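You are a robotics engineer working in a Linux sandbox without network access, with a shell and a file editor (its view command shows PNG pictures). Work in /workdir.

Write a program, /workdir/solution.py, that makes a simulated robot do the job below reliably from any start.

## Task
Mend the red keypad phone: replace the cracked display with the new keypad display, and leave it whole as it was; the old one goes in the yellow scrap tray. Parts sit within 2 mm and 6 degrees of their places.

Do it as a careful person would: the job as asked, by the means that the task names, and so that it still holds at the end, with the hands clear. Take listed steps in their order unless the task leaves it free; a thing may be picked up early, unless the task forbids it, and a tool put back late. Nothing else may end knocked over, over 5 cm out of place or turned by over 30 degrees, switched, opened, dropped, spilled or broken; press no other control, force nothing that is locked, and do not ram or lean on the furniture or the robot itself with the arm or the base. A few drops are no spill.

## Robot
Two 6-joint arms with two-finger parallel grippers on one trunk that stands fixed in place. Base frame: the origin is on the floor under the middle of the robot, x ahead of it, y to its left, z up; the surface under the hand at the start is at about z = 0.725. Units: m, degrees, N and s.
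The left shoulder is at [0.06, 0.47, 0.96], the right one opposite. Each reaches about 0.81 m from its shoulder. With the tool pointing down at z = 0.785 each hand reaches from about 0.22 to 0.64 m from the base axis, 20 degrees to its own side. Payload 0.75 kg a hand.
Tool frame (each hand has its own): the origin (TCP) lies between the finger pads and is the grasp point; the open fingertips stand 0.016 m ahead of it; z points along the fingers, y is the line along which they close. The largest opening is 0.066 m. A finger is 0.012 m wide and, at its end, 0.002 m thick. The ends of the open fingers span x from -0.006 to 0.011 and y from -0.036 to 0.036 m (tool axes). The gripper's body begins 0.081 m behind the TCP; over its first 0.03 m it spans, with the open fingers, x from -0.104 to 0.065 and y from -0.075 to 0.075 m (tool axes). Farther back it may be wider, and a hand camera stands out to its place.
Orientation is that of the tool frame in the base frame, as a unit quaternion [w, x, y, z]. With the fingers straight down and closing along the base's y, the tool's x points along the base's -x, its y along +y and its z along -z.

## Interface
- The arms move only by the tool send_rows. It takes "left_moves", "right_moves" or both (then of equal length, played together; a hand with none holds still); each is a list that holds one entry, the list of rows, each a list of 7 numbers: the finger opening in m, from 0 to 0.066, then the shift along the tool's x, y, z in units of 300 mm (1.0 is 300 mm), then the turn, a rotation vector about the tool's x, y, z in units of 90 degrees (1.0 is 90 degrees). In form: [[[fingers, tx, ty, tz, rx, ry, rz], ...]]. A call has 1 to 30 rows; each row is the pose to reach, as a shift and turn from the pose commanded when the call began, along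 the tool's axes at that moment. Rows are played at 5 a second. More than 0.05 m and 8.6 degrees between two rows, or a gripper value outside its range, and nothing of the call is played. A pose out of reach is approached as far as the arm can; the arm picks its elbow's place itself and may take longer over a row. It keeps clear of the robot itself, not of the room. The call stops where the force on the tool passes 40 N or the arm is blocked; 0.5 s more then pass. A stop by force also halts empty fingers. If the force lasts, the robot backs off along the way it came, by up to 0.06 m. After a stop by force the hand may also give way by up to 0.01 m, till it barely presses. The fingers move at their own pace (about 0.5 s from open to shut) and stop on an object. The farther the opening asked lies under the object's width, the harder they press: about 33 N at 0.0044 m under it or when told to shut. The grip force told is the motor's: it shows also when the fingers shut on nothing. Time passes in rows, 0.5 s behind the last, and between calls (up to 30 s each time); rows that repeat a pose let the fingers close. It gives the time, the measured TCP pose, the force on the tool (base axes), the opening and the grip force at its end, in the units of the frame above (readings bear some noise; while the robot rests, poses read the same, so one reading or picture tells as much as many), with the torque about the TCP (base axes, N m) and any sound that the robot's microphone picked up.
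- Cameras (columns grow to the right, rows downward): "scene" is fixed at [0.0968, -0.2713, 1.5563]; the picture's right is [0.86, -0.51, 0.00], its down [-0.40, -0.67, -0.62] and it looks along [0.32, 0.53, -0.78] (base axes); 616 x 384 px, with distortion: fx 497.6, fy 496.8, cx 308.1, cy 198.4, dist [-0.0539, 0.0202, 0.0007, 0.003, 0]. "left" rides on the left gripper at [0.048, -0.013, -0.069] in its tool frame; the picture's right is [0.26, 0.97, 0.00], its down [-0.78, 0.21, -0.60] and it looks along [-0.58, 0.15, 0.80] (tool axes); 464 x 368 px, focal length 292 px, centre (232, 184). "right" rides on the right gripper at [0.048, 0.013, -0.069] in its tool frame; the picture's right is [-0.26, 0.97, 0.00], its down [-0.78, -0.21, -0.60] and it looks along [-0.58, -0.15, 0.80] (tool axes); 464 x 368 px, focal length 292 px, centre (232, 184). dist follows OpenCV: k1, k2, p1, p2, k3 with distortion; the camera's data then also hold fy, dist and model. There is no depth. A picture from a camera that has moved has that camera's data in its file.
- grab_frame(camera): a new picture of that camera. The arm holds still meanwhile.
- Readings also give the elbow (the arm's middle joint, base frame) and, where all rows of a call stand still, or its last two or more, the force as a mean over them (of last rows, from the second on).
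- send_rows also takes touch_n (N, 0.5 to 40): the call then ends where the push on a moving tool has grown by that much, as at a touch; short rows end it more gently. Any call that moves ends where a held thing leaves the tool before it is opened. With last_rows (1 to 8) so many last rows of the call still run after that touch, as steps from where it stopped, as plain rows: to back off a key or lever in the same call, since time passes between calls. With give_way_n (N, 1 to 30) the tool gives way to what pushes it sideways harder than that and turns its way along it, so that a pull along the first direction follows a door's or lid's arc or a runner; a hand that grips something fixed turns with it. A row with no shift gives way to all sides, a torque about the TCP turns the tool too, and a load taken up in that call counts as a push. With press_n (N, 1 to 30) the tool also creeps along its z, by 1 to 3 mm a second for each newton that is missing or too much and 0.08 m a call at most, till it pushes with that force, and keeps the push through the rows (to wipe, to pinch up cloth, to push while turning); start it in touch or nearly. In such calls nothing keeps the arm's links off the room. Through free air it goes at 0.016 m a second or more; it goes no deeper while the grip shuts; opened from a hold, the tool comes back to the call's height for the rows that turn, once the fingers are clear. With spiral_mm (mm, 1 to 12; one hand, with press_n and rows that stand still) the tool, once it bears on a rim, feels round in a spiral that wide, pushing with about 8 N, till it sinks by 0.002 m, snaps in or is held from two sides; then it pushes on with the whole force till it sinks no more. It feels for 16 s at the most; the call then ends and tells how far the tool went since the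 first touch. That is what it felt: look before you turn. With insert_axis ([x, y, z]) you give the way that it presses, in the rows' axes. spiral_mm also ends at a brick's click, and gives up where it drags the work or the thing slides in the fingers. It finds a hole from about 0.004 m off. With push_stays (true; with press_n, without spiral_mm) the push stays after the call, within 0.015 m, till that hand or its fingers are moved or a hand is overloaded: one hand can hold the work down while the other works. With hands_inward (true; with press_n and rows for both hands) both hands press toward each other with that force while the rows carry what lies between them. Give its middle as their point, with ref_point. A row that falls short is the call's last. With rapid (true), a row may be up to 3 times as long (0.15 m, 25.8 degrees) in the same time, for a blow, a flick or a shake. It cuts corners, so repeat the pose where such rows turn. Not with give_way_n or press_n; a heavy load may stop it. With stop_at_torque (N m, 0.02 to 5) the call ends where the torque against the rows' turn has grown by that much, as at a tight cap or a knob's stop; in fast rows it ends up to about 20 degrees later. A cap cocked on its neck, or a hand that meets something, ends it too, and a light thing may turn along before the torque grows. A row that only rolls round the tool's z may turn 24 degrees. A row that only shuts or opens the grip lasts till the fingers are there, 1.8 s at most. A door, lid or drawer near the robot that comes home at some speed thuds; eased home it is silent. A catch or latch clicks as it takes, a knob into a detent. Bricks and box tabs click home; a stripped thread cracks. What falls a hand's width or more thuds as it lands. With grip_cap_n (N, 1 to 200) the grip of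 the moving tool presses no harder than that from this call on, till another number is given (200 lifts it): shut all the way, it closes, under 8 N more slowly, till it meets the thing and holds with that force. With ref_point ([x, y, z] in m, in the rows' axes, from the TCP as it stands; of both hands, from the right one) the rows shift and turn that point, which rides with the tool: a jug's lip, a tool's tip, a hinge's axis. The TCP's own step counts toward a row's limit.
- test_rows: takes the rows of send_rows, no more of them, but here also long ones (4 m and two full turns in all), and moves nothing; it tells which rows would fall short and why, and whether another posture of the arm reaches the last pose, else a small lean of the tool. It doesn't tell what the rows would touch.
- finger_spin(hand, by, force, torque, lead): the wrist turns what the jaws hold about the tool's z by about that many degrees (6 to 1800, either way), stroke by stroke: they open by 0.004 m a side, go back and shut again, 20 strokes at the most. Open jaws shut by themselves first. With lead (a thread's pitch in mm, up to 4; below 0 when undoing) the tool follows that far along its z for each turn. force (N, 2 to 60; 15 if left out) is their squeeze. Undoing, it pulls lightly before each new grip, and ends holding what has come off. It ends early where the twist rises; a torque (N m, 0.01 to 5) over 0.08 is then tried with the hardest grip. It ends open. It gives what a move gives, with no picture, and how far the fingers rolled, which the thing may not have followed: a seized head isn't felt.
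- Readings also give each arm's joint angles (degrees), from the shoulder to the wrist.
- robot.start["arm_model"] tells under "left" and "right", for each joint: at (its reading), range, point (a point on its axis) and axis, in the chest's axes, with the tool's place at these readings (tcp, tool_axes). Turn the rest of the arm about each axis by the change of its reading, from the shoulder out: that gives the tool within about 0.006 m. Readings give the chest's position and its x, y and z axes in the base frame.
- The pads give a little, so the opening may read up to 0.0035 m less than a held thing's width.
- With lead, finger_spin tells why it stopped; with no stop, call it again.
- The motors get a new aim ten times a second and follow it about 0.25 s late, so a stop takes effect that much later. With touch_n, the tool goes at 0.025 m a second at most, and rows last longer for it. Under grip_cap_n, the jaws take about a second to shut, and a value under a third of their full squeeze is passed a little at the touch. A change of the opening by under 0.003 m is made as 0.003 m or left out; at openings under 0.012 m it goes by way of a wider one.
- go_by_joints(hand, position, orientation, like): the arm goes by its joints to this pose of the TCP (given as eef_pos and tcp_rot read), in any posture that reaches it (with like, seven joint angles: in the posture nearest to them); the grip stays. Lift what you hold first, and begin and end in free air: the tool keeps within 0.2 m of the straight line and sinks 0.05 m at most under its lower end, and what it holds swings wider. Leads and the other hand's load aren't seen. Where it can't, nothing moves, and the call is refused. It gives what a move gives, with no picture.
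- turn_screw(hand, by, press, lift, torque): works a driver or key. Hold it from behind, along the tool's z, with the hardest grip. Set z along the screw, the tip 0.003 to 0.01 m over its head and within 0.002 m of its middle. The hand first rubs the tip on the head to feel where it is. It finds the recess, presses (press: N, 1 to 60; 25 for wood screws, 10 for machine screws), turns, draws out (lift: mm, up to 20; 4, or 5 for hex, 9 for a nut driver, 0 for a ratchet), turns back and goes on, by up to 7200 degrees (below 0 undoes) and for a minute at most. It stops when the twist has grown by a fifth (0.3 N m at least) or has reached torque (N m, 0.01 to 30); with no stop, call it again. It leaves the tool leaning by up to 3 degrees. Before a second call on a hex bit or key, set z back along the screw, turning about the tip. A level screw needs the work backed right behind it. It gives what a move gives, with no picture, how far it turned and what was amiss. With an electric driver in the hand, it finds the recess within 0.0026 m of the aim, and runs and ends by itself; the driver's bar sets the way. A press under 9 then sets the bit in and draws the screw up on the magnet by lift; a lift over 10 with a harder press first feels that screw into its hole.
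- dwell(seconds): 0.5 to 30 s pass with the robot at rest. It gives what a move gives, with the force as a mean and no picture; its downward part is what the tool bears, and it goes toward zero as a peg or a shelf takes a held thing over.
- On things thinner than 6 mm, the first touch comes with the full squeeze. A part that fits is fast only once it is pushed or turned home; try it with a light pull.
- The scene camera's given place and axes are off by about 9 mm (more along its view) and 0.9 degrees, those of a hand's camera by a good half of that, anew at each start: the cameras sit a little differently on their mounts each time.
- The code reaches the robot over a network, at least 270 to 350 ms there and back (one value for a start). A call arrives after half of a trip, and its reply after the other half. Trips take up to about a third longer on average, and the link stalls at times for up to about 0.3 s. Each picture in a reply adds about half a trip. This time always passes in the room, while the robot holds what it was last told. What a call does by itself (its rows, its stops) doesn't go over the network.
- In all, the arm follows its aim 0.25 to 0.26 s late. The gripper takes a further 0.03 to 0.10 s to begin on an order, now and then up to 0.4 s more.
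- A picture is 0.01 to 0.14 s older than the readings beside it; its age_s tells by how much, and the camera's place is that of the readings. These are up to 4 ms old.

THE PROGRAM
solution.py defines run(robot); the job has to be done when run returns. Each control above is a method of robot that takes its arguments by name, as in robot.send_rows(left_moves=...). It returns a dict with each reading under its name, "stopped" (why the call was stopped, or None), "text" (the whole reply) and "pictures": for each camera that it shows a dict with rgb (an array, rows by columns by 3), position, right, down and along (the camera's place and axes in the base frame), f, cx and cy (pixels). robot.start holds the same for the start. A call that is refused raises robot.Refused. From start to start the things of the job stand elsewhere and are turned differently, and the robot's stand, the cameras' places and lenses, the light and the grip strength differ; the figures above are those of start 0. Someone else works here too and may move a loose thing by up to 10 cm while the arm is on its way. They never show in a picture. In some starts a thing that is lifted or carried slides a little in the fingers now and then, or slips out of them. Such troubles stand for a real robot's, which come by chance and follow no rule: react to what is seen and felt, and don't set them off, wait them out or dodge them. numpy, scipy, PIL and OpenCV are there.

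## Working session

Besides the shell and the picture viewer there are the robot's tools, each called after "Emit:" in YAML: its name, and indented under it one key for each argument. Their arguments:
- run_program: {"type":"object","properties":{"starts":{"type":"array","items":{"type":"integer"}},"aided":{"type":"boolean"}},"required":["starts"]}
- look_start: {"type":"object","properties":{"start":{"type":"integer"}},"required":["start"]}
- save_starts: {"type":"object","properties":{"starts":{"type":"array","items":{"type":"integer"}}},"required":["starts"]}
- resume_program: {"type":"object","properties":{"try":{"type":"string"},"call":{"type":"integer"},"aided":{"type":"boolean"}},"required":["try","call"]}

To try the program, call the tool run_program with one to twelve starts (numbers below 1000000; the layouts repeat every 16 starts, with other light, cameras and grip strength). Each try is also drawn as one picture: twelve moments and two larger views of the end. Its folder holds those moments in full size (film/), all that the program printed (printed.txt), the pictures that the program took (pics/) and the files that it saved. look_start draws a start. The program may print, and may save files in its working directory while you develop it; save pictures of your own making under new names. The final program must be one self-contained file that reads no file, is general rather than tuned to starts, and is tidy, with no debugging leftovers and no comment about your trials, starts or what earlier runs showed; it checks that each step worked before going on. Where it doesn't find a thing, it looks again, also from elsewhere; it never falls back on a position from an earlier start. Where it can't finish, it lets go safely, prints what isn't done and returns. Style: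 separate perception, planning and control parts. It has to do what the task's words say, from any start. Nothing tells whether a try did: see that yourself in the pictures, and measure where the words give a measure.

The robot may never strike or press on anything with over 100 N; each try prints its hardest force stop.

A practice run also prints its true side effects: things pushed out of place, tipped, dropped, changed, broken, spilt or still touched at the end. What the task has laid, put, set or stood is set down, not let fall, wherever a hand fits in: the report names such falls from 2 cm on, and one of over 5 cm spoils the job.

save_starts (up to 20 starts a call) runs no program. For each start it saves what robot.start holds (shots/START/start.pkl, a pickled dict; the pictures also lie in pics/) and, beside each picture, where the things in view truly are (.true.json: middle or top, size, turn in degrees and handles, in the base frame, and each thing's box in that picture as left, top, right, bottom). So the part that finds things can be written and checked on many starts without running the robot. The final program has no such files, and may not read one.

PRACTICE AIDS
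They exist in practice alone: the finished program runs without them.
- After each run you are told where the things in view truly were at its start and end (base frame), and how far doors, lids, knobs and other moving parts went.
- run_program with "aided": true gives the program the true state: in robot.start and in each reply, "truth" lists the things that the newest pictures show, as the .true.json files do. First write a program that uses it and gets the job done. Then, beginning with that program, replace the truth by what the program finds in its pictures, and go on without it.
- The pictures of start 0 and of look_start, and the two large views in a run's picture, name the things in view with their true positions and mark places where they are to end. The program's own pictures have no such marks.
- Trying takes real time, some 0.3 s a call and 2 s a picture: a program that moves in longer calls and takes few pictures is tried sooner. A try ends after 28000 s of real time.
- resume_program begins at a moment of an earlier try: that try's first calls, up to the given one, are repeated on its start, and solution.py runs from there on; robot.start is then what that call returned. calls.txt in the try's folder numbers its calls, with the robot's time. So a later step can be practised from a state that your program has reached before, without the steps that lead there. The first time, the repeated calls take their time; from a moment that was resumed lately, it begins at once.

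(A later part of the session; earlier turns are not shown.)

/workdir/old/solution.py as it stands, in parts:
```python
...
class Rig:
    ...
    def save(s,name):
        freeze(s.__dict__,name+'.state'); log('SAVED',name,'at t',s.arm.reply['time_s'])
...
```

Emit:
run_program:
  starts: [600,601,602,603,604,605,606,607,608,609,610,612]

```text
start 600: the program ran to its end; ended at 536 s after 384 calls; force stops 0; side effects: none; picture: runs/096_start600/film.png
truly, at the start (base frame, m): new keypad display middle [0.367, -0.125, 0.738], turned -90.0 degrees; grey keypad middle [0.342, -0.03, 0.763], turned -90.0 degrees; keypad phone body middle [0.37, -0.03, 0.753], turned -90.0 degrees; steel display bezel middle [0.391, -0.03, 0.76], turned -90.0 degrees; red front cover middle [0.37, -0.03, 0.76], turned -90.0 degrees; cracked display middle [0.391, -0.03, 0.758], turned -90.0 degrees; charger switch middle [0.525, -0.35, 0.747], turned to -12.0 degrees (shut -12.0, open 12.0); battery charger middle [0.57, -0.32, 0.737], turned -90.0 degrees; phone vice middle [0.37, -0.03, 0.742], turned -90.0 degrees; yellow scrap tray middle [0.37, -0.21, 0.74], turned -90.0 degrees; green repair mat middle [0.37, -0.03, 0.73], turned -90.0 degrees; red screwdriver middle [0.57, -0.187, 0.732], turned -86.0 degrees; spare battery middle [0.55, 0.065, 0.727], turned -84.0 degrees; spare battery middle [0.562, -0.02, 0.727], turned -93.0 degrees; heat knob middle [0.563, -0.657, 0.761], turned to 0.0 degrees (shut 0.0, open 120.0); battery charger cord middle [0.729, -0.312, 0.734]
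truly, at the end (base frame, m): new keypad display middle [0.391, -0.03, 0.758], turned -90.0 degrees; grey keypad middle [0.342, -0.03, 0.763], turned -90.0 degrees; keypad phone body middle [0.37, -0.03, 0.753], turned -90.0 degrees; steel display bezel middle [0.392, -0.03, 0.76], turned -90.0 degrees; red front cover middle [0.37, -0.03, 0.76], turned -90.0 degrees; cracked display middle [0.372, -0.208, 0.735], turned -150.0 degrees; scrap top [0.37, -0.21, 0.733], turned -90.0 degrees; yellow scrap tray middle [0.37, -0.21, 0.74], turned -90.0 degrees; charger switch middle [0.525, -0.35, 0.747], turned to -12.0 degrees (shut -12.0, open 12.0); battery charger middle [0.57, -0.32, 0.737], turned -90.0 degrees; red screwdriver middle [0.57, -0.187, 0.732], turned -86.0 degrees; phone vice middle [0.37, -0.03, 0.742], turned -90.0 degrees; heat knob middle [0.563, -0.657, 0.761], turned to 0.0 degrees (shut 0.0, open 120.0); green repair mat middle [0.37, -0.03, 0.73], turned -90.0 degrees; spare battery middle [0.574, -0.105, 0.727], turned -88.0 degrees
truly, parts that move: charger switch turns from -12 (shut) to 12 (open) degrees: -12 at the start, -12 to -12 on the way, -12 at the end; heat knob turns from 0 (shut) to 120 (open) degrees: 0 at the start, 0 to 0 on the way, 0 at the end; stand rest turns from -15 (shut) to 30 (open) degrees: 0 at the start, 0 to 0 on the way, 0 at the end

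start 601: the program ran to its end; ended at 510 s after 344 calls; force stops 0; side effects: none; picture: runs/096_start601/film.png
truly, at the start (base frame, m): new keypad display middle [0.467, -0.125, 0.738], turned -90.0 degrees; grey keypad middle [0.442, -0.03, 0.763], turned -90.0 degrees; keypad phone body middle [0.47, -0.03, 0.753], turned -90.0 degrees; steel display bezel middle [0.491, -0.03, 0.76], turned -90.0 degrees; red front cover middle [0.47, -0.03, 0.76], turned -90.0 degrees; cracked display middle [0.491, -0.03, 0.758], turned -90.0 degrees; scrap top [0.47, -0.21, 0.733], turned -90.0 degrees; phone vice middle [0.47, -0.03, 0.742], turned -90.0 degrees; green repair mat middle [0.47, -0.03, 0.73], turned -90.0 degrees; yellow scrap tray middle [0.47, -0.21, 0.74], turned -90.0 degrees; charger switch middle [0.625, -0.35, 0.747], turned to -12.0 degrees (shut -12.0, open 12.0); battery charger middle [0.67, -0.32, 0.737], turned -90.0 degrees; spare battery middle [0.65, 0.065, 0.727], turned -84.0 degrees; red screwdriver middle [0.67, -0.187, 0.732], turned -86.0 degrees; spare battery middle [0.662, -0.02, 0.727], turned -93.0 degrees
truly, at the end (base frame, m): new keypad display middle [0.491, -0.03, 0.758], turned -90.0 degrees; grey keypad middle [0.442, -0.03, 0.763], turned -90.0 degrees; keypad phone body middle [0.47, -0.03, 0.753], turned -90.0 degrees; steel display bezel middle [0.491, -0.03, 0.76], turned -91.0 degrees; red front cover middle [0.47, -0.03, 0.76], turned -90.0 degrees; cracked display middle [0.473, -0.209, 0.735], turned -150.0 degrees; scrap top [0.47, -0.21, 0.733], turned -90.0 degrees; yellow scrap tray middle [0.47, -0.21, 0.74], turned -90.0 degrees; charger switch middle [0.625, -0.35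, 0.747], turned to -12.0 degrees (shut -12.0, open 12.0); battery charger middle [0.67, -0.32, 0.737], turned -90.0 degrees; phone vice middle [0.47, -0.03, 0.742], turned -90.0 degrees; red screwdriver middle [0.67, -0.187, 0.732], turned -86.0 degrees
truly, parts that move: charger switch turns from -12 (shut) to 12 (open) degrees: -12 at the start, -12 to -12 on the way, -12 at the end

start 602: the program ran to its end; ended at 476 s after 313 calls; force stops 0; side effects: none; picture: runs/096_start602/film.png
truly, at the start (base frame, m): new keypad display middle [0.518, 0.025, 0.738], turned -90.0 degrees; grey keypad middle [0.493, 0.12, 0.763], turned -90.0 degrees; keypad phone body middle [0.52, 0.12, 0.753], turned -90.0 degrees; steel display bezel middle [0.542, 0.12, 0.76], turned -90.0 degrees; red front cover middle [0.52, 0.12, 0.76], turned -90.0 degrees; cracked display middle [0.542, 0.12, 0.758], turned -90.0 degrees; scrap top [0.52, -0.06, 0.733], turned -90.0 degrees; yellow scrap tray middle [0.52, -0.06, 0.74], turned -90.0 degrees; phone vice middle [0.52, 0.12, 0.742], turned -90.0 degrees; green repair mat middle [0.52, 0.12, 0.73], turned -90.0 degrees; spare battery middle [0.7, 0.215, 0.727], turned -84.0 degrees; charger switch middle [0.675, -0.2, 0.747], turned to -12.0 degrees (shut -12.0, open 12.0)
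truly, at the end (base frame, m): new keypad display middle [0.541, 0.12, 0.758], turned -90.0 degrees; grey keypad middle [0.492, 0.12, 0.763], turned -90.0 degrees; keypad phone body middle [0.52, 0.12, 0.753], turned -90.0 degrees; steel display bezel middle [0.542, 0.12, 0.76], turned -90.0 degrees; red front cover middle [0.52, 0.12, 0.76], turned -90.0 degrees; cracked display middle [0.523, -0.066, 0.735], turned -127.0 degrees; phone vice middle [0.52, 0.12, 0.742], turned -90.0 degrees; green repair mat middle [0.52, 0.12, 0.73], turned -90.0 degrees; yellow scrap tray middle [0.52, -0.06, 0.74], turned -90.0 degrees; charger switch middle [0.675, -0.2, 0.747], turned to -12.0 degrees (shut -12.0, open 12.0)
truly, parts that move: charger switch turns from -12 (shut) to 12 (open) degrees: -12 at the start, -12 to -12 on the way, -12 at the end; stand rest turns from -15 (shut) to 30 (open) degrees: 0 at the start, 0 to 0 on the way, 0 at the end

start 603: the program ran to its end; ended at 478 s after 324 calls; force stops 0; side effects: none; picture: runs/096_start603/film.png
truly, at the start (base frame, m): new keypad display middle [0.417, 0.025, 0.738], turned -90.0 degrees; grey keypad middle [0.392, 0.12, 0.763], turned -90.0 degrees; keypad phone body middle [0.42, 0.12, 0.753], turned -90.0 degrees; steel display bezel middle [0.441, 0.12, 0.76], turned -90.0 degrees; red front cover middle [0.42, 0.12, 0.76], turned -90.0 degrees; cracked display middle [0.441, 0.12, 0.758], turned -90.0 degrees; scrap top [0.42, -0.06, 0.733], turned -90.0 degrees; phone vice middle [0.42, 0.12, 0.742], turned -90.0 degrees; green repair mat middle [0.42, 0.12, 0.73], turned -90.0 degrees; spare battery middle [0.6, 0.215, 0.727], turned -84.0 degrees; yellow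 scrap tray middle [0.42, -0.06, 0.74], turned -90.0 degrees; spare battery middle [0.612, 0.13, 0.727], turned -93.0 degrees; spare battery middle [0.624, 0.045, 0.727], turned -88.0 degrees; yellow cleaning sponge middle [0.715, 0.165, 0.733]; charger switch middle [0.575, -0.2, 0.747], turned to -12.0 degrees (shut -12.0, open 12.0); red screwdriver middle [0.62, -0.037, 0.732], turned -86.0 degrees
truly, at the end (base frame, m): new keypad display middle [0.441, 0.121, 0.758], turned -90.0 degrees; grey keypad middle [0.392, 0.121, 0.763], turned -90.0 degrees; keypad phone body middle [0.42, 0.12, 0.753], turned -90.0 degrees; steel display bezel middle [0.441, 0.12, 0.76], turned -90.0 degrees; red front cover middle [0.42, 0.12, 0.76], turned -90.0 degrees; cracked display middle [0.423, -0.062, 0.735], turned -138.0 degrees; scrap top [0.42, -0.06, 0.733], turned -90.0 degrees; phone vice middle [0.42, 0.12, 0.742], turned -90.0 degrees; green repair mat middle [0.42, 0.12, 0.73], turned -90.0 degrees; heat knob middle [0.613, -0.507, 0.761], turned to 0.0 degrees (shut 0.0, open 120.0); charger switch middle [0.575, -0.2, 0.747], turned to -12.0 degrees (shut -12.0, open 12.0); spare battery middle [0.6, 0.215, 0.727], turned -84.0 degrees; yellow scrap tray middle [0.42, -0.06, 0.74], turned -90.0 degrees; battery charger middle [0.62, -0.17, 0.737], turned -90.0 degrees; spare battery middle [0.612, 0.13, 0.727], turned -93.0 degrees
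truly, parts that move: charger switch turns from -12 (shut) to 12 (open) degrees: -12 at the start, -12 to -12 on the way, -12 at the end; stand rest turns from -15 (shut) to 30 (open) degrees: 0 at the start, 0 to 0 on the way, 0 at the end; heat knob turns from 0 (shut) to 120 (open) degrees: 0 at the start, 0 to 0 on the way, 0 at the end

start 604: the program ran to its end; ended at 422 s after 286 calls; force stops 0; side effects: none; picture: runs/096_start604/film.png
truly, at the start (base frame, m): new keypad display middle [0.418, 0.075, 0.738], turned -90.0 degrees; grey keypad middle [0.393, 0.17, 0.763], turned -90.0 degrees; keypad phone body middle [0.42, 0.17, 0.753], turned -90.0 degrees; steel display bezel middle [0.442, 0.17, 0.76], turned -90.0 degrees; red front cover middle [0.42, 0.17, 0.76], turned -90.0 degrees; cracked display middle [0.442, 0.17, 0.758], turned -90.0 degrees; scrap top [0.42, -0.01, 0.733], turned -90.0 degrees; yellow scrap tray middle [0.42, -0.01, 0.74], turned -90.0 degrees; phone vice middle [0.42, 0.17, 0.742], turned -90.0 degrees; green repair mat middle [0.42, 0.17, 0.73], turned -90.0 degrees; charger switch middle [0.575, -0.15, 0.747], turned to -12.0 degrees (shut -12.0, open 12.0); red screwdriver middle [0.62, 0.013, 0.732], turned -86.0 degrees; battery charger middle [0.62, -0.12, 0.737], turned -90.0 degrees; spare battery middle [0.6, 0.265, 0.727], turned -84.0 degrees; spare battery middle [0.624, 0.095, 0.727], turned -88.0 degrees; spare battery middle [0.612, 0.18, 0.727], turned -93.0 degrees
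truly, at the end (base frame, m): new keypad display middle [0.441, 0.17, 0.758], turned -90.0 degrees; grey keypad middle [0.392, 0.17, 0.763], turned -90.0 degrees; keypad phone body middle [0.42, 0.17, 0.753], turned -90.0 degrees; steel display bezel middle [0.441, 0.17, 0.76], turned -91.0 degrees; red front cover middle [0.42, 0.17, 0.76], turned -90.0 degrees; phone vice middle [0.42, 0.17, 0.742], turned -90.0 degrees; green repair mat middle [0.42, 0.17, 0.73], turned -90.0 degrees; heat knob middle [0.613, -0.457, 0.761], turned to 0.0 degrees (shut 0.0, open 120.0); spare battery middle [0.6, 0.265, 0.727], turned -84.0 degrees; charger switch middle [0.575, -0.15, 0.747], turned to -12.0 degrees (shut -12.0, open 12.0); spare battery middle [0.612, 0.18, 0.727], turned -93.0 degrees
truly, parts that move: charger switch turns from -12 (shut) to 12 (open) degrees: -12 at the start, -12 to -12 on the way, -12 at the end; heat knob turns from 0 (shut) to 120 (open) degrees: 0 at the start, 0 to 0 on the way, 0 at the end; stand rest turns from -15 (shut) to 30 (open) degrees: 0 at the start, 0 to 0 on the way, 0 at the end

start 605: the program ran to its end; ended at 526 s after 346 calls; force stops 0; side effects: none; picture: runs/096_start605/film.png
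truly, at the start (base frame, m): new keypad display middle [0.417, -0.125, 0.738], turned -90.0 degrees; grey keypad middle [0.392, -0.03, 0.763], turned -90.0 degrees; keypad phone body middle [0.42, -0.03, 0.753], turned -90.0 degrees; steel display bezel middle [0.441, -0.03, 0.76], turned -90.0 degrees; red front cover middle [0.42, -0.03, 0.76], turned -90.0 degrees; cracked display middle [0.441, -0.03, 0.758], turned -90.0 degrees; scrap top [0.331, -0.156, 0.733], turned -179.0 degrees; yellow scrap tray middle [0.331, -0.156, 0.74], turned -179.0 degrees; phone vice middle [0.42, -0.03, 0.742], turned -90.0 degrees; green repair mat middle [0.42, -0.03, 0.73], turned -90.0 degrees; charger switch middle [0.575, -0.35, 0.747], turned to -12.0 degrees (shut -12.0, open 12.0); red screwdriver middle [0.62, -0.187, 0.732], turned -86.0 degrees; battery charger middle [0.62, -0.32, 0.737], turned -90.0 degrees; spare battery middle [0.624, -0.105, 0.727], turned -88.0 degrees; spare battery middle [0.6, 0.065, 0.727], turned -84.0 degrees; spare battery middle [0.612, -0.02, 0.727], turned -93.0 degrees
truly, at the end (base frame, m): new keypad display middle [0.441, -0.03, 0.758], turned -90.0 degrees; grey keypad middle [0.392, -0.03, 0.763], turned -90.0 degrees; steel display bezel middle [0.442, -0.03, 0.76], turned -90.0 degrees; red front cover middle [0.42, -0.03, 0.76], turned -90.0 degrees; cracked display middle [0.332, -0.152, 0.735], turned -167.0 degrees; scrap top [0.331, -0.156, 0.733], turned -179.0 degrees; charger switch middle [0.575, -0.35, 0.747], turned to -12.0 degrees (shut -12.0, open 12.0); yellow scrap tray middle [0.331, -0.156, 0.74], turned -179.0 degrees; battery charger middle [0.62, -0.32, 0.737], turned -90.0 degrees; red screwdriver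 middle [0.62, -0.187, 0.732], turned -86.0 degrees; stand rest middle [0.703, 0.392, 0.764], turned to 0.0 degrees (shut -15.0, open 30.0); cleaning brush middle [0.68, 0.475, 0.735], turned -136.0 degrees; phone vice middle [0.42, -0.03, 0.742], turned -90.0 degrees; green repair mat middle [0.42, -0.03, 0.73], turned -90.0 degrees
truly, parts that move: charger switch turns from -12 (shut) to 12 (open) degrees: -12 at the start, -12 to -12 on the way, -12 at the end; stand rest turns from -15 (shut) to 30 (open) degrees: 0 at the start, 0 to 0 on the way, 0 at the end

start 606: the program ran to its end; ended at 591 s after 412 calls; force stops 0; side effects: none; picture: runs/096_start606/film.png
truly, at the start (base frame, m): new keypad display middle [0.467, -0.025, 0.738], turned -90.0 degrees; grey keypad middle [0.443, 0.07, 0.763], turned -90.0 degrees; keypad phone body middle [0.47, 0.07, 0.753], turned -90.0 degrees; steel display bezel middle [0.492, 0.07, 0.76], turned -90.0 degrees; red front cover middle [0.47, 0.07, 0.76], turned -90.0 degrees; cracked display middle [0.492, 0.07, 0.758], turned -90.0 degrees; scrap top [0.47, -0.11, 0.733], turned -90.0 degrees; phone vice middle [0.47, 0.07, 0.742], turned -90.0 degrees; green repair mat middle [0.47, 0.07, 0.73], turned -90.0 degrees; yellow scrap tray middle [0.47, -0.11, 0.74], turned -90.0 degrees; spare battery middle [0.65, 0.165, 0.727], turned -84.0 degrees; spare battery middle [0.662, 0.08, 0.727], turned -93.0 degrees; charger switch middle [0.625, -0.25, 0.747], turned to -12.0 degrees (shut -12.0, open 12.0); red screwdriver middle [0.67, -0.087, 0.732], turned -86.0 degrees; spare battery middle [0.674, -0.005, 0.727], turned -88.0 degrees; battery charger middle [0.67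, -0.22, 0.737], turned -90.0 degrees
truly, at the end (base frame, m): new keypad display middle [0.492, 0.07, 0.758], turned -90.0 degrees; grey keypad middle [0.443, 0.07, 0.763], turned -90.0 degrees; keypad phone body middle [0.47, 0.07, 0.753], turned -90.0 degrees; steel display bezel middle [0.492, 0.07, 0.76], turned -90.0 degrees; red front cover middle [0.47, 0.07, 0.76], turned -90.0 degrees; cracked display middle [0.474, -0.113, 0.735], turned -138.0 degrees; scrap top [0.47, -0.11, 0.733], turned -90.0 degrees; yellow scrap tray middle [0.47, -0.11, 0.74], turned -90.0 degrees; charger switch middle [0.625, -0.25, 0.747], turned to -12.0 degrees (shut -12.0, open 12.0); phone vice middle [0.47, 0.07, 0.742], turned -90.0 degrees; green repair mat middle [0.47, 0.07, 0.73], turned -90.0 degrees; heat knob middle [0.663, -0.557, 0.761], turned to 0.0 degrees (shut 0.0, open 120.0); battery charger middle [0.67, -0.22, 0.737], turned -90.0 degrees
truly, parts that move: charger switch turns from -12 (shut) to 12 (open) degrees: -12 at the start, -12 to -12 on the way, -12 at the end; heat knob turns from 0 (shut) to 120 (open) degrees: 0 at the start, 0 to 0 on the way, 0 at the end; stand rest turns from -15 (shut) to 30 (open) degrees: 0 at the start, 0 to 0 on the way, 0 at the end
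trouble: the fingers do not get round the new display

start 607: the program ran to its end; ended at 466 s after 304 calls; force stops 0; side effects: none; picture: runs/096_start607/film.png
truly, at the start (base frame, m): new keypad display middle [0.467, -0.025, 0.738], turned -90.0 degrees; grey keypad middle [0.443, 0.07, 0.763], turned -90.0 degrees; keypad phone body middle [0.47, 0.07, 0.753], turned -90.0 degrees; steel display bezel middle [0.492, 0.07, 0.76], turned -90.0 degrees; red front cover middle [0.47, 0.07, 0.76], turned -90.0 degrees; cracked display middle [0.492, 0.07, 0.758], turned -90.0 degrees; scrap top [0.47, -0.11, 0.733], turned -90.0 degrees; yellow scrap tray middle [0.47, -0.11, 0.74], turned -90.0 degrees; phone vice middle [0.47, 0.07, 0.742], turned -90.0 degrees; green repair mat middle [0.47, 0.07, 0.73], turned -90.0 degrees; charger switch middle [0.625, -0.25, 0.747], turned to -12.0 degrees (shut -12.0, open 12.0); spare battery middle [0.65, 0.165, 0.727], turned -84.0 degrees; red screwdriver middle [0.67, -0.087, 0.732], turned -86.0 degrees; battery charger middle [0.67, -0.22, 0.737], turned -90.0 degrees; spare battery middle [0.662, 0.08, 0.727], turned -93.0 degrees; spare battery middle [0.674, -0.005, 0.727], turned -88.0 degrees
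truly, at the end (base frame, m): new keypad display middle [0.491, 0.07, 0.758], turned -90.0 degrees; grey keypad middle [0.442, 0.07, 0.763], turned -90.0 degrees; steel display bezel middle [0.491, 0.07, 0.76], turned -90.0 degrees; red front cover middle [0.47, 0.07, 0.76], turned -90.0 degrees; cracked display middle [0.475, -0.114, 0.735], turned -138.0 degrees; scrap top [0.47, -0.11, 0.733], turned -90.0 degrees; yellow scrap tray middle [0.47, -0.11, 0.74], turned -90.0 degrees; charger switch middle [0.625, -0.25, 0.747], turned to -12.0 degrees (shut -12.0, open 12.0); phone vice middle [0.47, 0.07, 0.742], turned -90.0 degrees; green repair mat middle [0.47, 0.07, 0.73], turned -90.0 degrees; heat knob middle [0.663, -0.557, 0.761], turned to 0.0 degrees (shut 0.0, open 120.0); battery charger middle [0.67, -0.22, 0.737], turned -90.0 degrees
truly, parts that move: charger switch turns from -12 (shut) to 12 (open) degrees: -12 at the start, -12 to -12 on the way, -12 at the end; stand rest turns from -15 (shut) to 30 (open) degrees: 0 at the start, 0 to 0 on the way, 0 at the end; heat knob turns from 0 (shut) to 120 (open) degrees: 0 at the start, 0 to 0 on the way, 0 at the end

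start 608: the program ran to its end; ended at 435 s after 285 calls; force stops 0; side effects: none; picture: runs/096_start608/film.png
truly, at the start (base frame, m): new keypad display middle [0.368, 0.075, 0.738], turned -90.0 degrees; grey keypad middle [0.343, 0.17, 0.763], turned -90.0 degrees; keypad phone body middle [0.37, 0.17, 0.753], turned -90.0 degrees; steel display bezel middle [0.392, 0.17, 0.76], turned -90.0 degrees; red front cover middle [0.37, 0.17, 0.76], turned -90.0 degrees; cracked display middle [0.392, 0.17, 0.758], turned -90.0 degrees; scrap top [0.37, -0.01, 0.733], turned -90.0 degrees; yellow scrap tray middle [0.37, -0.01, 0.74], turned -90.0 degrees; phone vice middle [0.37, 0.17, 0.742], turned -90.0 degrees; charger switch middle [0.525, -0.15, 0.747], turned to -12.0 degrees (shut -12.0, open 12.0); green repair mat middle [0.37, 0.17, 0.73], turned -90.0 degrees; red screwdriver middle [0.57, 0.013, 0.732], turned -86.0 degrees; spare battery middle [0.55, 0.265, 0.727], turned -84.0 degrees; battery charger middle [0.57, -0.12, 0.737], turned -90.0 degrees; spare battery middle [0.574, 0.095, 0.727], turned -88.0 degrees; stand rest middle [0.653, 0.592, 0.764], turned to 0.0 degrees (shut -15.0, open 30.0)
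truly, at the end (base frame, m): new keypad display middle [0.391, 0.17, 0.758], turned -90.0 degrees; grey keypad middle [0.342, 0.17, 0.763], turned -90.0 degrees; keypad phone body middle [0.37, 0.17, 0.753], turned -90.0 degrees; steel display bezel middle [0.392, 0.17, 0.76], turned -90.0 degrees; red front cover middle [0.37, 0.17, 0.76], turned -90.0 degrees; cracked display middle [0.371, -0.01, 0.735], turned -138.0 degrees; scrap top [0.37, -0.01, 0.733], turned -90.0 degrees; phone vice middle [0.37, 0.17, 0.742], turned -90.0 degrees; green repair mat middle [0.37, 0.17, 0.73], turned -90.0 degrees; heat knob middle [0.563, -0.457, 0.761], turned to 0.0 degrees (shut 0.0, open 120.0); spare battery middle [0.55, 0.265, 0.727], turned -84.0 degrees; charger switch middle [0.525, -0.15, 0.747], turned to -12.0 degrees (shut -12.0, open 12.0); spare battery middle [0.562, 0.18, 0.727], turned -93.0 degrees; battery charger middle [0.57, -0.12, 0.737], turned -90.0 degrees; stand rest middle [0.653, 0.592, 0.764], turned to 0.0 degrees (shut -15.0, open 30.0); yellow cleaning sponge middle [0.665, 0.215, 0.733]
truly, parts that move: charger switch turns from -12 (shut) to 12 (open) degrees: -12 at the start, -12 to -12 on the way, -12 at the end; stand rest turns from -15 (shut) to 30 (open) degrees: 0 at the start, 0 to 0 on the way, 0 at the end; heat knob turns from 0 (shut) to 120 (open) degrees: 0 at the start, 0 to 0 on the way, 0 at the end

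start 609: the program ran to its end; ended at 449 s after 315 calls; force stops 0; side effects: none; picture: runs/096_start609/film.png
truly, at the start (base frame, m): new keypad display middle [0.467, -0.025, 0.738], turned -90.0 degrees; grey keypad middle [0.442, 0.07, 0.763], turned -90.0 degrees; keypad phone body middle [0.47, 0.07, 0.753], turned -90.0 degrees; steel display bezel middle [0.491, 0.07, 0.76], turned -90.0 degrees; red front cover middle [0.47, 0.07, 0.76], turned -90.0 degrees; cracked display middle [0.491, 0.07, 0.758], turned -90.0 degrees; scrap top [0.47, -0.11, 0.733], turned -90.0 degrees; yellow scrap tray middle [0.47, -0.11, 0.74], turned -90.0 degrees; phone vice middle [0.47, 0.07, 0.742], turned -90.0 degrees; green repair mat middle [0.47, 0.07, 0.73], turned -90.0 degrees; charger switch middle [0.625, -0.25, 0.747], turned to -12.0 degrees (shut -12.0, open 12.0); red screwdriver middle [0.67, -0.087, 0.732], turned -86.0 degrees; battery charger middle [0.67, -0.22, 0.737], turned -90.0 degrees; spare battery middle [0.674, -0.005, 0.727], turned -88.0 degrees
truly, at the end (base frame, m): new keypad display middle [0.491, 0.07, 0.758], turned -90.0 degrees; grey keypad middle [0.442, 0.07, 0.763], turned -90.0 degrees; keypad phone body middle [0.47, 0.07, 0.753], turned -90.0 degrees; steel display bezel middle [0.491, 0.07, 0.76], turned -90.0 degrees; red front cover middle [0.47, 0.07, 0.76], turned -90.0 degrees; cracked display middle [0.474, -0.113, 0.735], turned -138.0 degrees; scrap top [0.47, -0.11, 0.733], turned -90.0 degrees; yellow scrap tray middle [0.47, -0.11, 0.74], turned -90.0 degrees; charger switch middle [0.625, -0.25, 0.747], turned to -12.0 degrees (shut -12.0, open 12.0); phone vice middle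 [0.47, 0.07, 0.742], turned -90.0 degrees; green repair mat middle [0.47, 0.07, 0.73], turned -90.0 degrees; heat knob middle [0.663, -0.557, 0.761], turned to 0.0 degrees (shut 0.0, open 120.0); battery charger middle [0.67, -0.22, 0.737], turned -90.0 degrees
truly, parts that move: charger switch turns from -12 (shut) to 12 (open) degrees: -12 at the start, -12 to -12 on the way, -12 at the end; heat knob turns from 0 (shut) to 120 (open) degrees: 0 at the start, 0 to 0 on the way, 0 at the end; stand rest turns from -15 (shut) to 30 (open) degrees: 0 at the start, 0 to 0 on the way, 0 at the end

start 610: the program ran to its end; ended at 437 s after 293 calls; force stops 0; side effects: none; picture: runs/096_start610/film.png
truly, at the start (base frame, m): new keypad display middle [0.367, -0.075, 0.738], turned -90.0 degrees; grey keypad middle [0.343, 0.02, 0.763], turned -90.0 degrees; keypad phone body middle [0.37, 0.02, 0.753], turned -90.0 degrees; steel display bezel middle [0.392, 0.02, 0.76], turned -90.0 degrees; red front cover middle [0.37, 0.02, 0.76], turned -90.0 degrees; cracked display middle [0.392, 0.02, 0.758], turned -90.0 degrees; scrap top [0.37, -0.16, 0.733], turned -90.0 degrees; yellow scrap tray middle [0.37, -0.16, 0.74], turned -90.0 degrees; phone vice middle [0.37, 0.02, 0.742], turned -90.0 degrees; green repair mat middle [0.37, 0.02, 0.73], turned -90.0 degrees; red screwdriver middle [0.57, -0.137, 0.732], turned -86.0 degrees; charger switch middle [0.525, -0.3, 0.747], turned to -12.0 degrees (shut -12.0, open 12.0); spare battery middle [0.55, 0.115, 0.727], turned -84.0 degrees; spare battery middle [0.574, -0.055, 0.727], turned -88.0 degrees; spare battery middle [0.562, 0.03, 0.727], turned -93.0 degrees; battery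 charger middle [0.57, -0.27, 0.737], turned -90.0 degrees
truly, at the end (base frame, m): new keypad display middle [0.391, 0.02, 0.758], turned -90.0 degrees; grey keypad middle [0.342, 0.02, 0.763], turned -90.0 degrees; keypad phone body middle [0.37, 0.02, 0.753], turned -90.0 degrees; steel display bezel middle [0.392, 0.02, 0.76], turned -91.0 degrees; red front cover middle [0.37, 0.02, 0.76], turned -90.0 degrees; cracked display middle [0.372, -0.159, 0.735], turned -138.0 degrees; scrap top [0.37, -0.16, 0.733], turned -90.0 degrees; charger switch middle [0.525, -0.3, 0.747], turned to -12.0 degrees (shut -12.0, open 12.0); yellow scrap tray middle [0.37, -0.16, 0.74], turned -90.0 degrees; battery charger middle [0.57, -0.27, 0.737], turned -90.0 degrees; heat knob middle [0.563, -0.607, 0.761], turned to 0.0 degrees (shut 0.0, open 120.0); red screwdriver middle [0.57, -0.137, 0.732], turned -86.0 degrees; phone stand middle [0.672, 0.43, 0.74], turned -152.0 degrees; spare battery middle [0.55, 0.115, 0.727], turned -84.0 degrees; phone vice middle [0.37, 0.02, 0.742], turned -90.0 degrees; green repair mat middle [0.37, 0.02, 0.73], turned -90.0 degrees
truly, parts that move: charger switch turns from -12 (shut) to 12 (open) degrees: -12 at the start, -12 to -12 on the way, -12 at the end; heat knob turns from 0 (shut) to 120 (open) degrees: 0 at the start, 0 to 0 on the way, 0 at the end

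start 612: the program ran to its end; ended at 515 s after 334 calls; force stops 0; side effects: none; picture: runs/096_start612/film.png
truly, at the start (base frame, m): new keypad display middle [0.317, -0.075, 0.738], turned -90.0 degrees; grey keypad middle [0.293, 0.02, 0.763], turned -90.0 degrees; keypad phone body middle [0.32, 0.02, 0.753], turned -90.0 degrees; steel display bezel middle [0.342, 0.02, 0.76], turned -90.0 degrees; red front cover middle [0.32, 0.02, 0.76], turned -90.0 degrees; cracked display middle [0.342, 0.02, 0.758], turned -90.0 degrees; scrap top [0.332, -0.166, 0.733], turned -81.0 degrees; phone vice middle [0.32, 0.02, 0.742], turned -90.0 degrees; yellow scrap tray middle [0.332, -0.166, 0.74], turned -81.0 degrees; green repair mat middle [0.32, 0.02, 0.73], turned -90.0 degrees; charger switch middle [0.475, -0.3, 0.747], turned to -12.0 degrees (shut -12.0, open 12.0); red screwdriver middle [0.52, -0.137, 0.732], turned -86.0 degrees; spare battery middle [0.5, 0.115, 0.727], turned -84.0 degrees; battery charger middle [0.52, -0.27, 0.737], turned -90.0 degrees; spare battery middle [0.512, 0.03, 0.727], turned -93.0 degrees; spare battery middle [0.524, -0.055, 0.727], turned -88.0 degrees
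truly, at the end (base frame, m): new keypad display middle [0.341, 0.02, 0.758], turned -90.0 degrees; grey keypad middle [0.292, 0.02, 0.763], turned -90.0 degrees; keypad phone body middle [0.32, 0.02, 0.753], turned -90.0 degrees; steel display bezel middle [0.342, 0.02, 0.76], turned -91.0 degrees; red front cover middle [0.32, 0.02, 0.76], turned -90.0 degrees; cracked display middle [0.333, -0.162, 0.735], turned -153.0 degrees; scrap top [0.332, -0.166, 0.733], turned -81.0 degrees; charger switch middle [0.475, -0.3, 0.747], turned to -12.0 degrees (shut -12.0, open 12.0); battery charger middle [0.52, -0.27, 0.737], turned -90.0 degrees; yellow scrap tray middle [0.332, -0.166, 0.74], turned -81.0 degrees; stand rest middle [0.603, 0.442, 0.764], turned to 0.0 degrees (shut -15.0, open 30.0); cleaning brush middle [0.58, 0.525, 0.735], turned -136.0 degrees; phone stand middle [0.622, 0.43, 0.74], turned -152.0 degrees; red screwdriver middle [0.52, -0.137, 0.732], turned -86.0 degrees; green circuit board middle [0.606, 0.509, 0.726], turned -103.0 degrees; spare battery middle [0.5, 0.115, 0.727], turned -84.0 degrees
truly, parts that move: charger switch turns from -12 (shut) to 12 (open) degrees: -12 at the start, -12 to -12 on the way, -12 at the end; stand rest turns from -15 (shut) to 30 (open) degrees: 0 at the start, 0 to 0 on the way, 0 at the end
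trouble: a move ended early (stopped in row 6 (left hand): the held thing left the tool; the commanded pose is now the measured one)
```

```bash
cd /workdir; python3 - <<'E'
from PIL import Image, ImageDraw
import glob, numpy as np
rows=[]
for run in ('096_start604','093_start540'):
    fs=sorted(glob.glob(f'runs/{run}/film/*.png'))[7:]
    row=Image.new('RGB',(300*len(fs),240))
    for i,f in enumerate(fs):
        a=Image.open(f).convert('RGB').crop((320,170,470,290)).resize((300,240),Image.LANCZOS)
        ImageDraw.Draw(a).text((3,3),run[4:]+' '+f.split('/')[-1],fill=(255,255,0))
        row.paste(a,(300*i,0))
    rows.append(row)
m=Image.new('RGB',(1500,480))
for i,r in enumerate(rows): m.paste(r,(0,240*i))
m.save('tmp/m.png')
E
cmp solution.py old/final_c.py && echo same; grep -nE "open\(|pickle|truth|imread|imwrite|np\.load" solution.py; grep -n "#" solution.py | cut -c1-120
```

```text
same
19:# ---------------------------------------------------------------- geometry
198:# -------------------------------------------------------------- perception
482:# The shapes of the things, in mm. Those of the phone's parts are given as they sit on the bench.
489:LEDGES = ((41.9, 11.5), (BODY_HALF, 27.5))  # y and z of the edges on which a fallen part may lean
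743:# ---------------------------------------------------------------- planning
850:        self.snags = []  # fingertip poses in which a grip has failed
851:        self.mishaps = []  # fingertip poses in which the present step has gone wrong in any way
1071:# ----------------------------------------------------------------- control
1080:    SAG = np.array([0.0, 1.15, 1.1, 4.0, 1.2, 0.0])  # degrees for each kg m
1081:    SLACK = np.array([0.3, 0.19, 0.44, 0.17, 0.14, 0.31])  # degrees
1082:    LOADED_SLACK = np.array([0.0, 0.56, 0.0, 0.0, 0.0, 0.0])  # degrees for each kg m
1083:    STIFFNESS = np.array([1.0, 4.1, 3.0, 0.6, 1.6, 0.5])  # N m for each degree
1232:        self.trim = 0.0  # how much higher to grip in the phone, as failed grips have shown
1234:    # Looking
1330:    # Moving
1401:    # Handling
1572:# --------------------------------------------------------------------- job
1598:    # Finding things
1692:    # Handling things
1780:    # The steps: each looks at how things stand and does what is left, so it can be taken again
1833:    # Keeping at it
```

View /workdir/tmp/m.png

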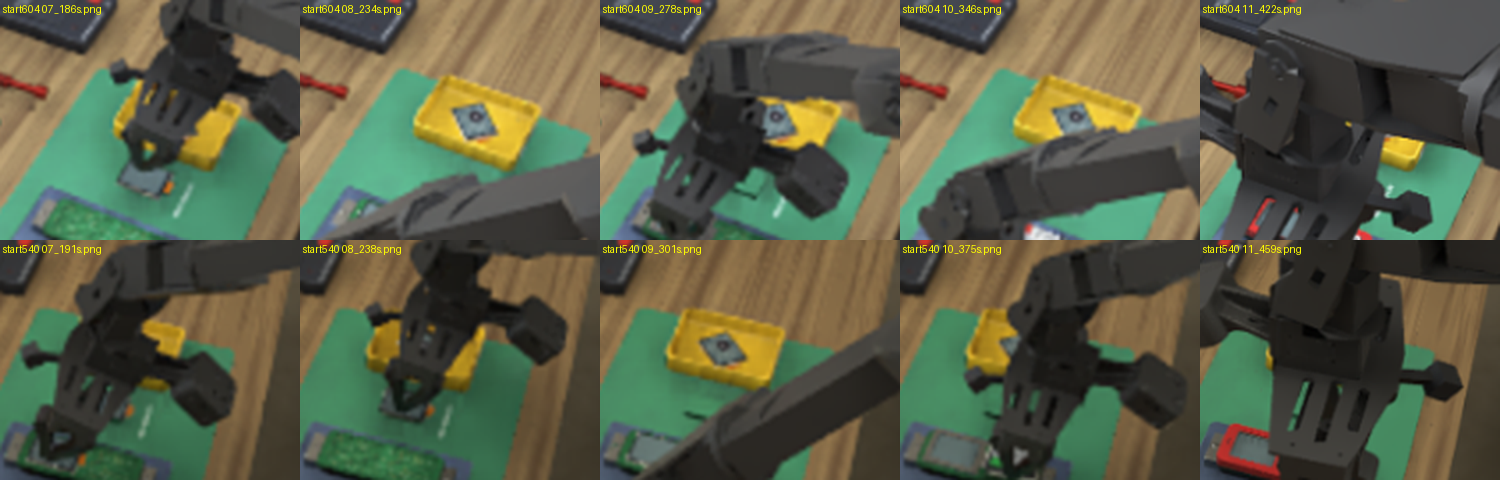

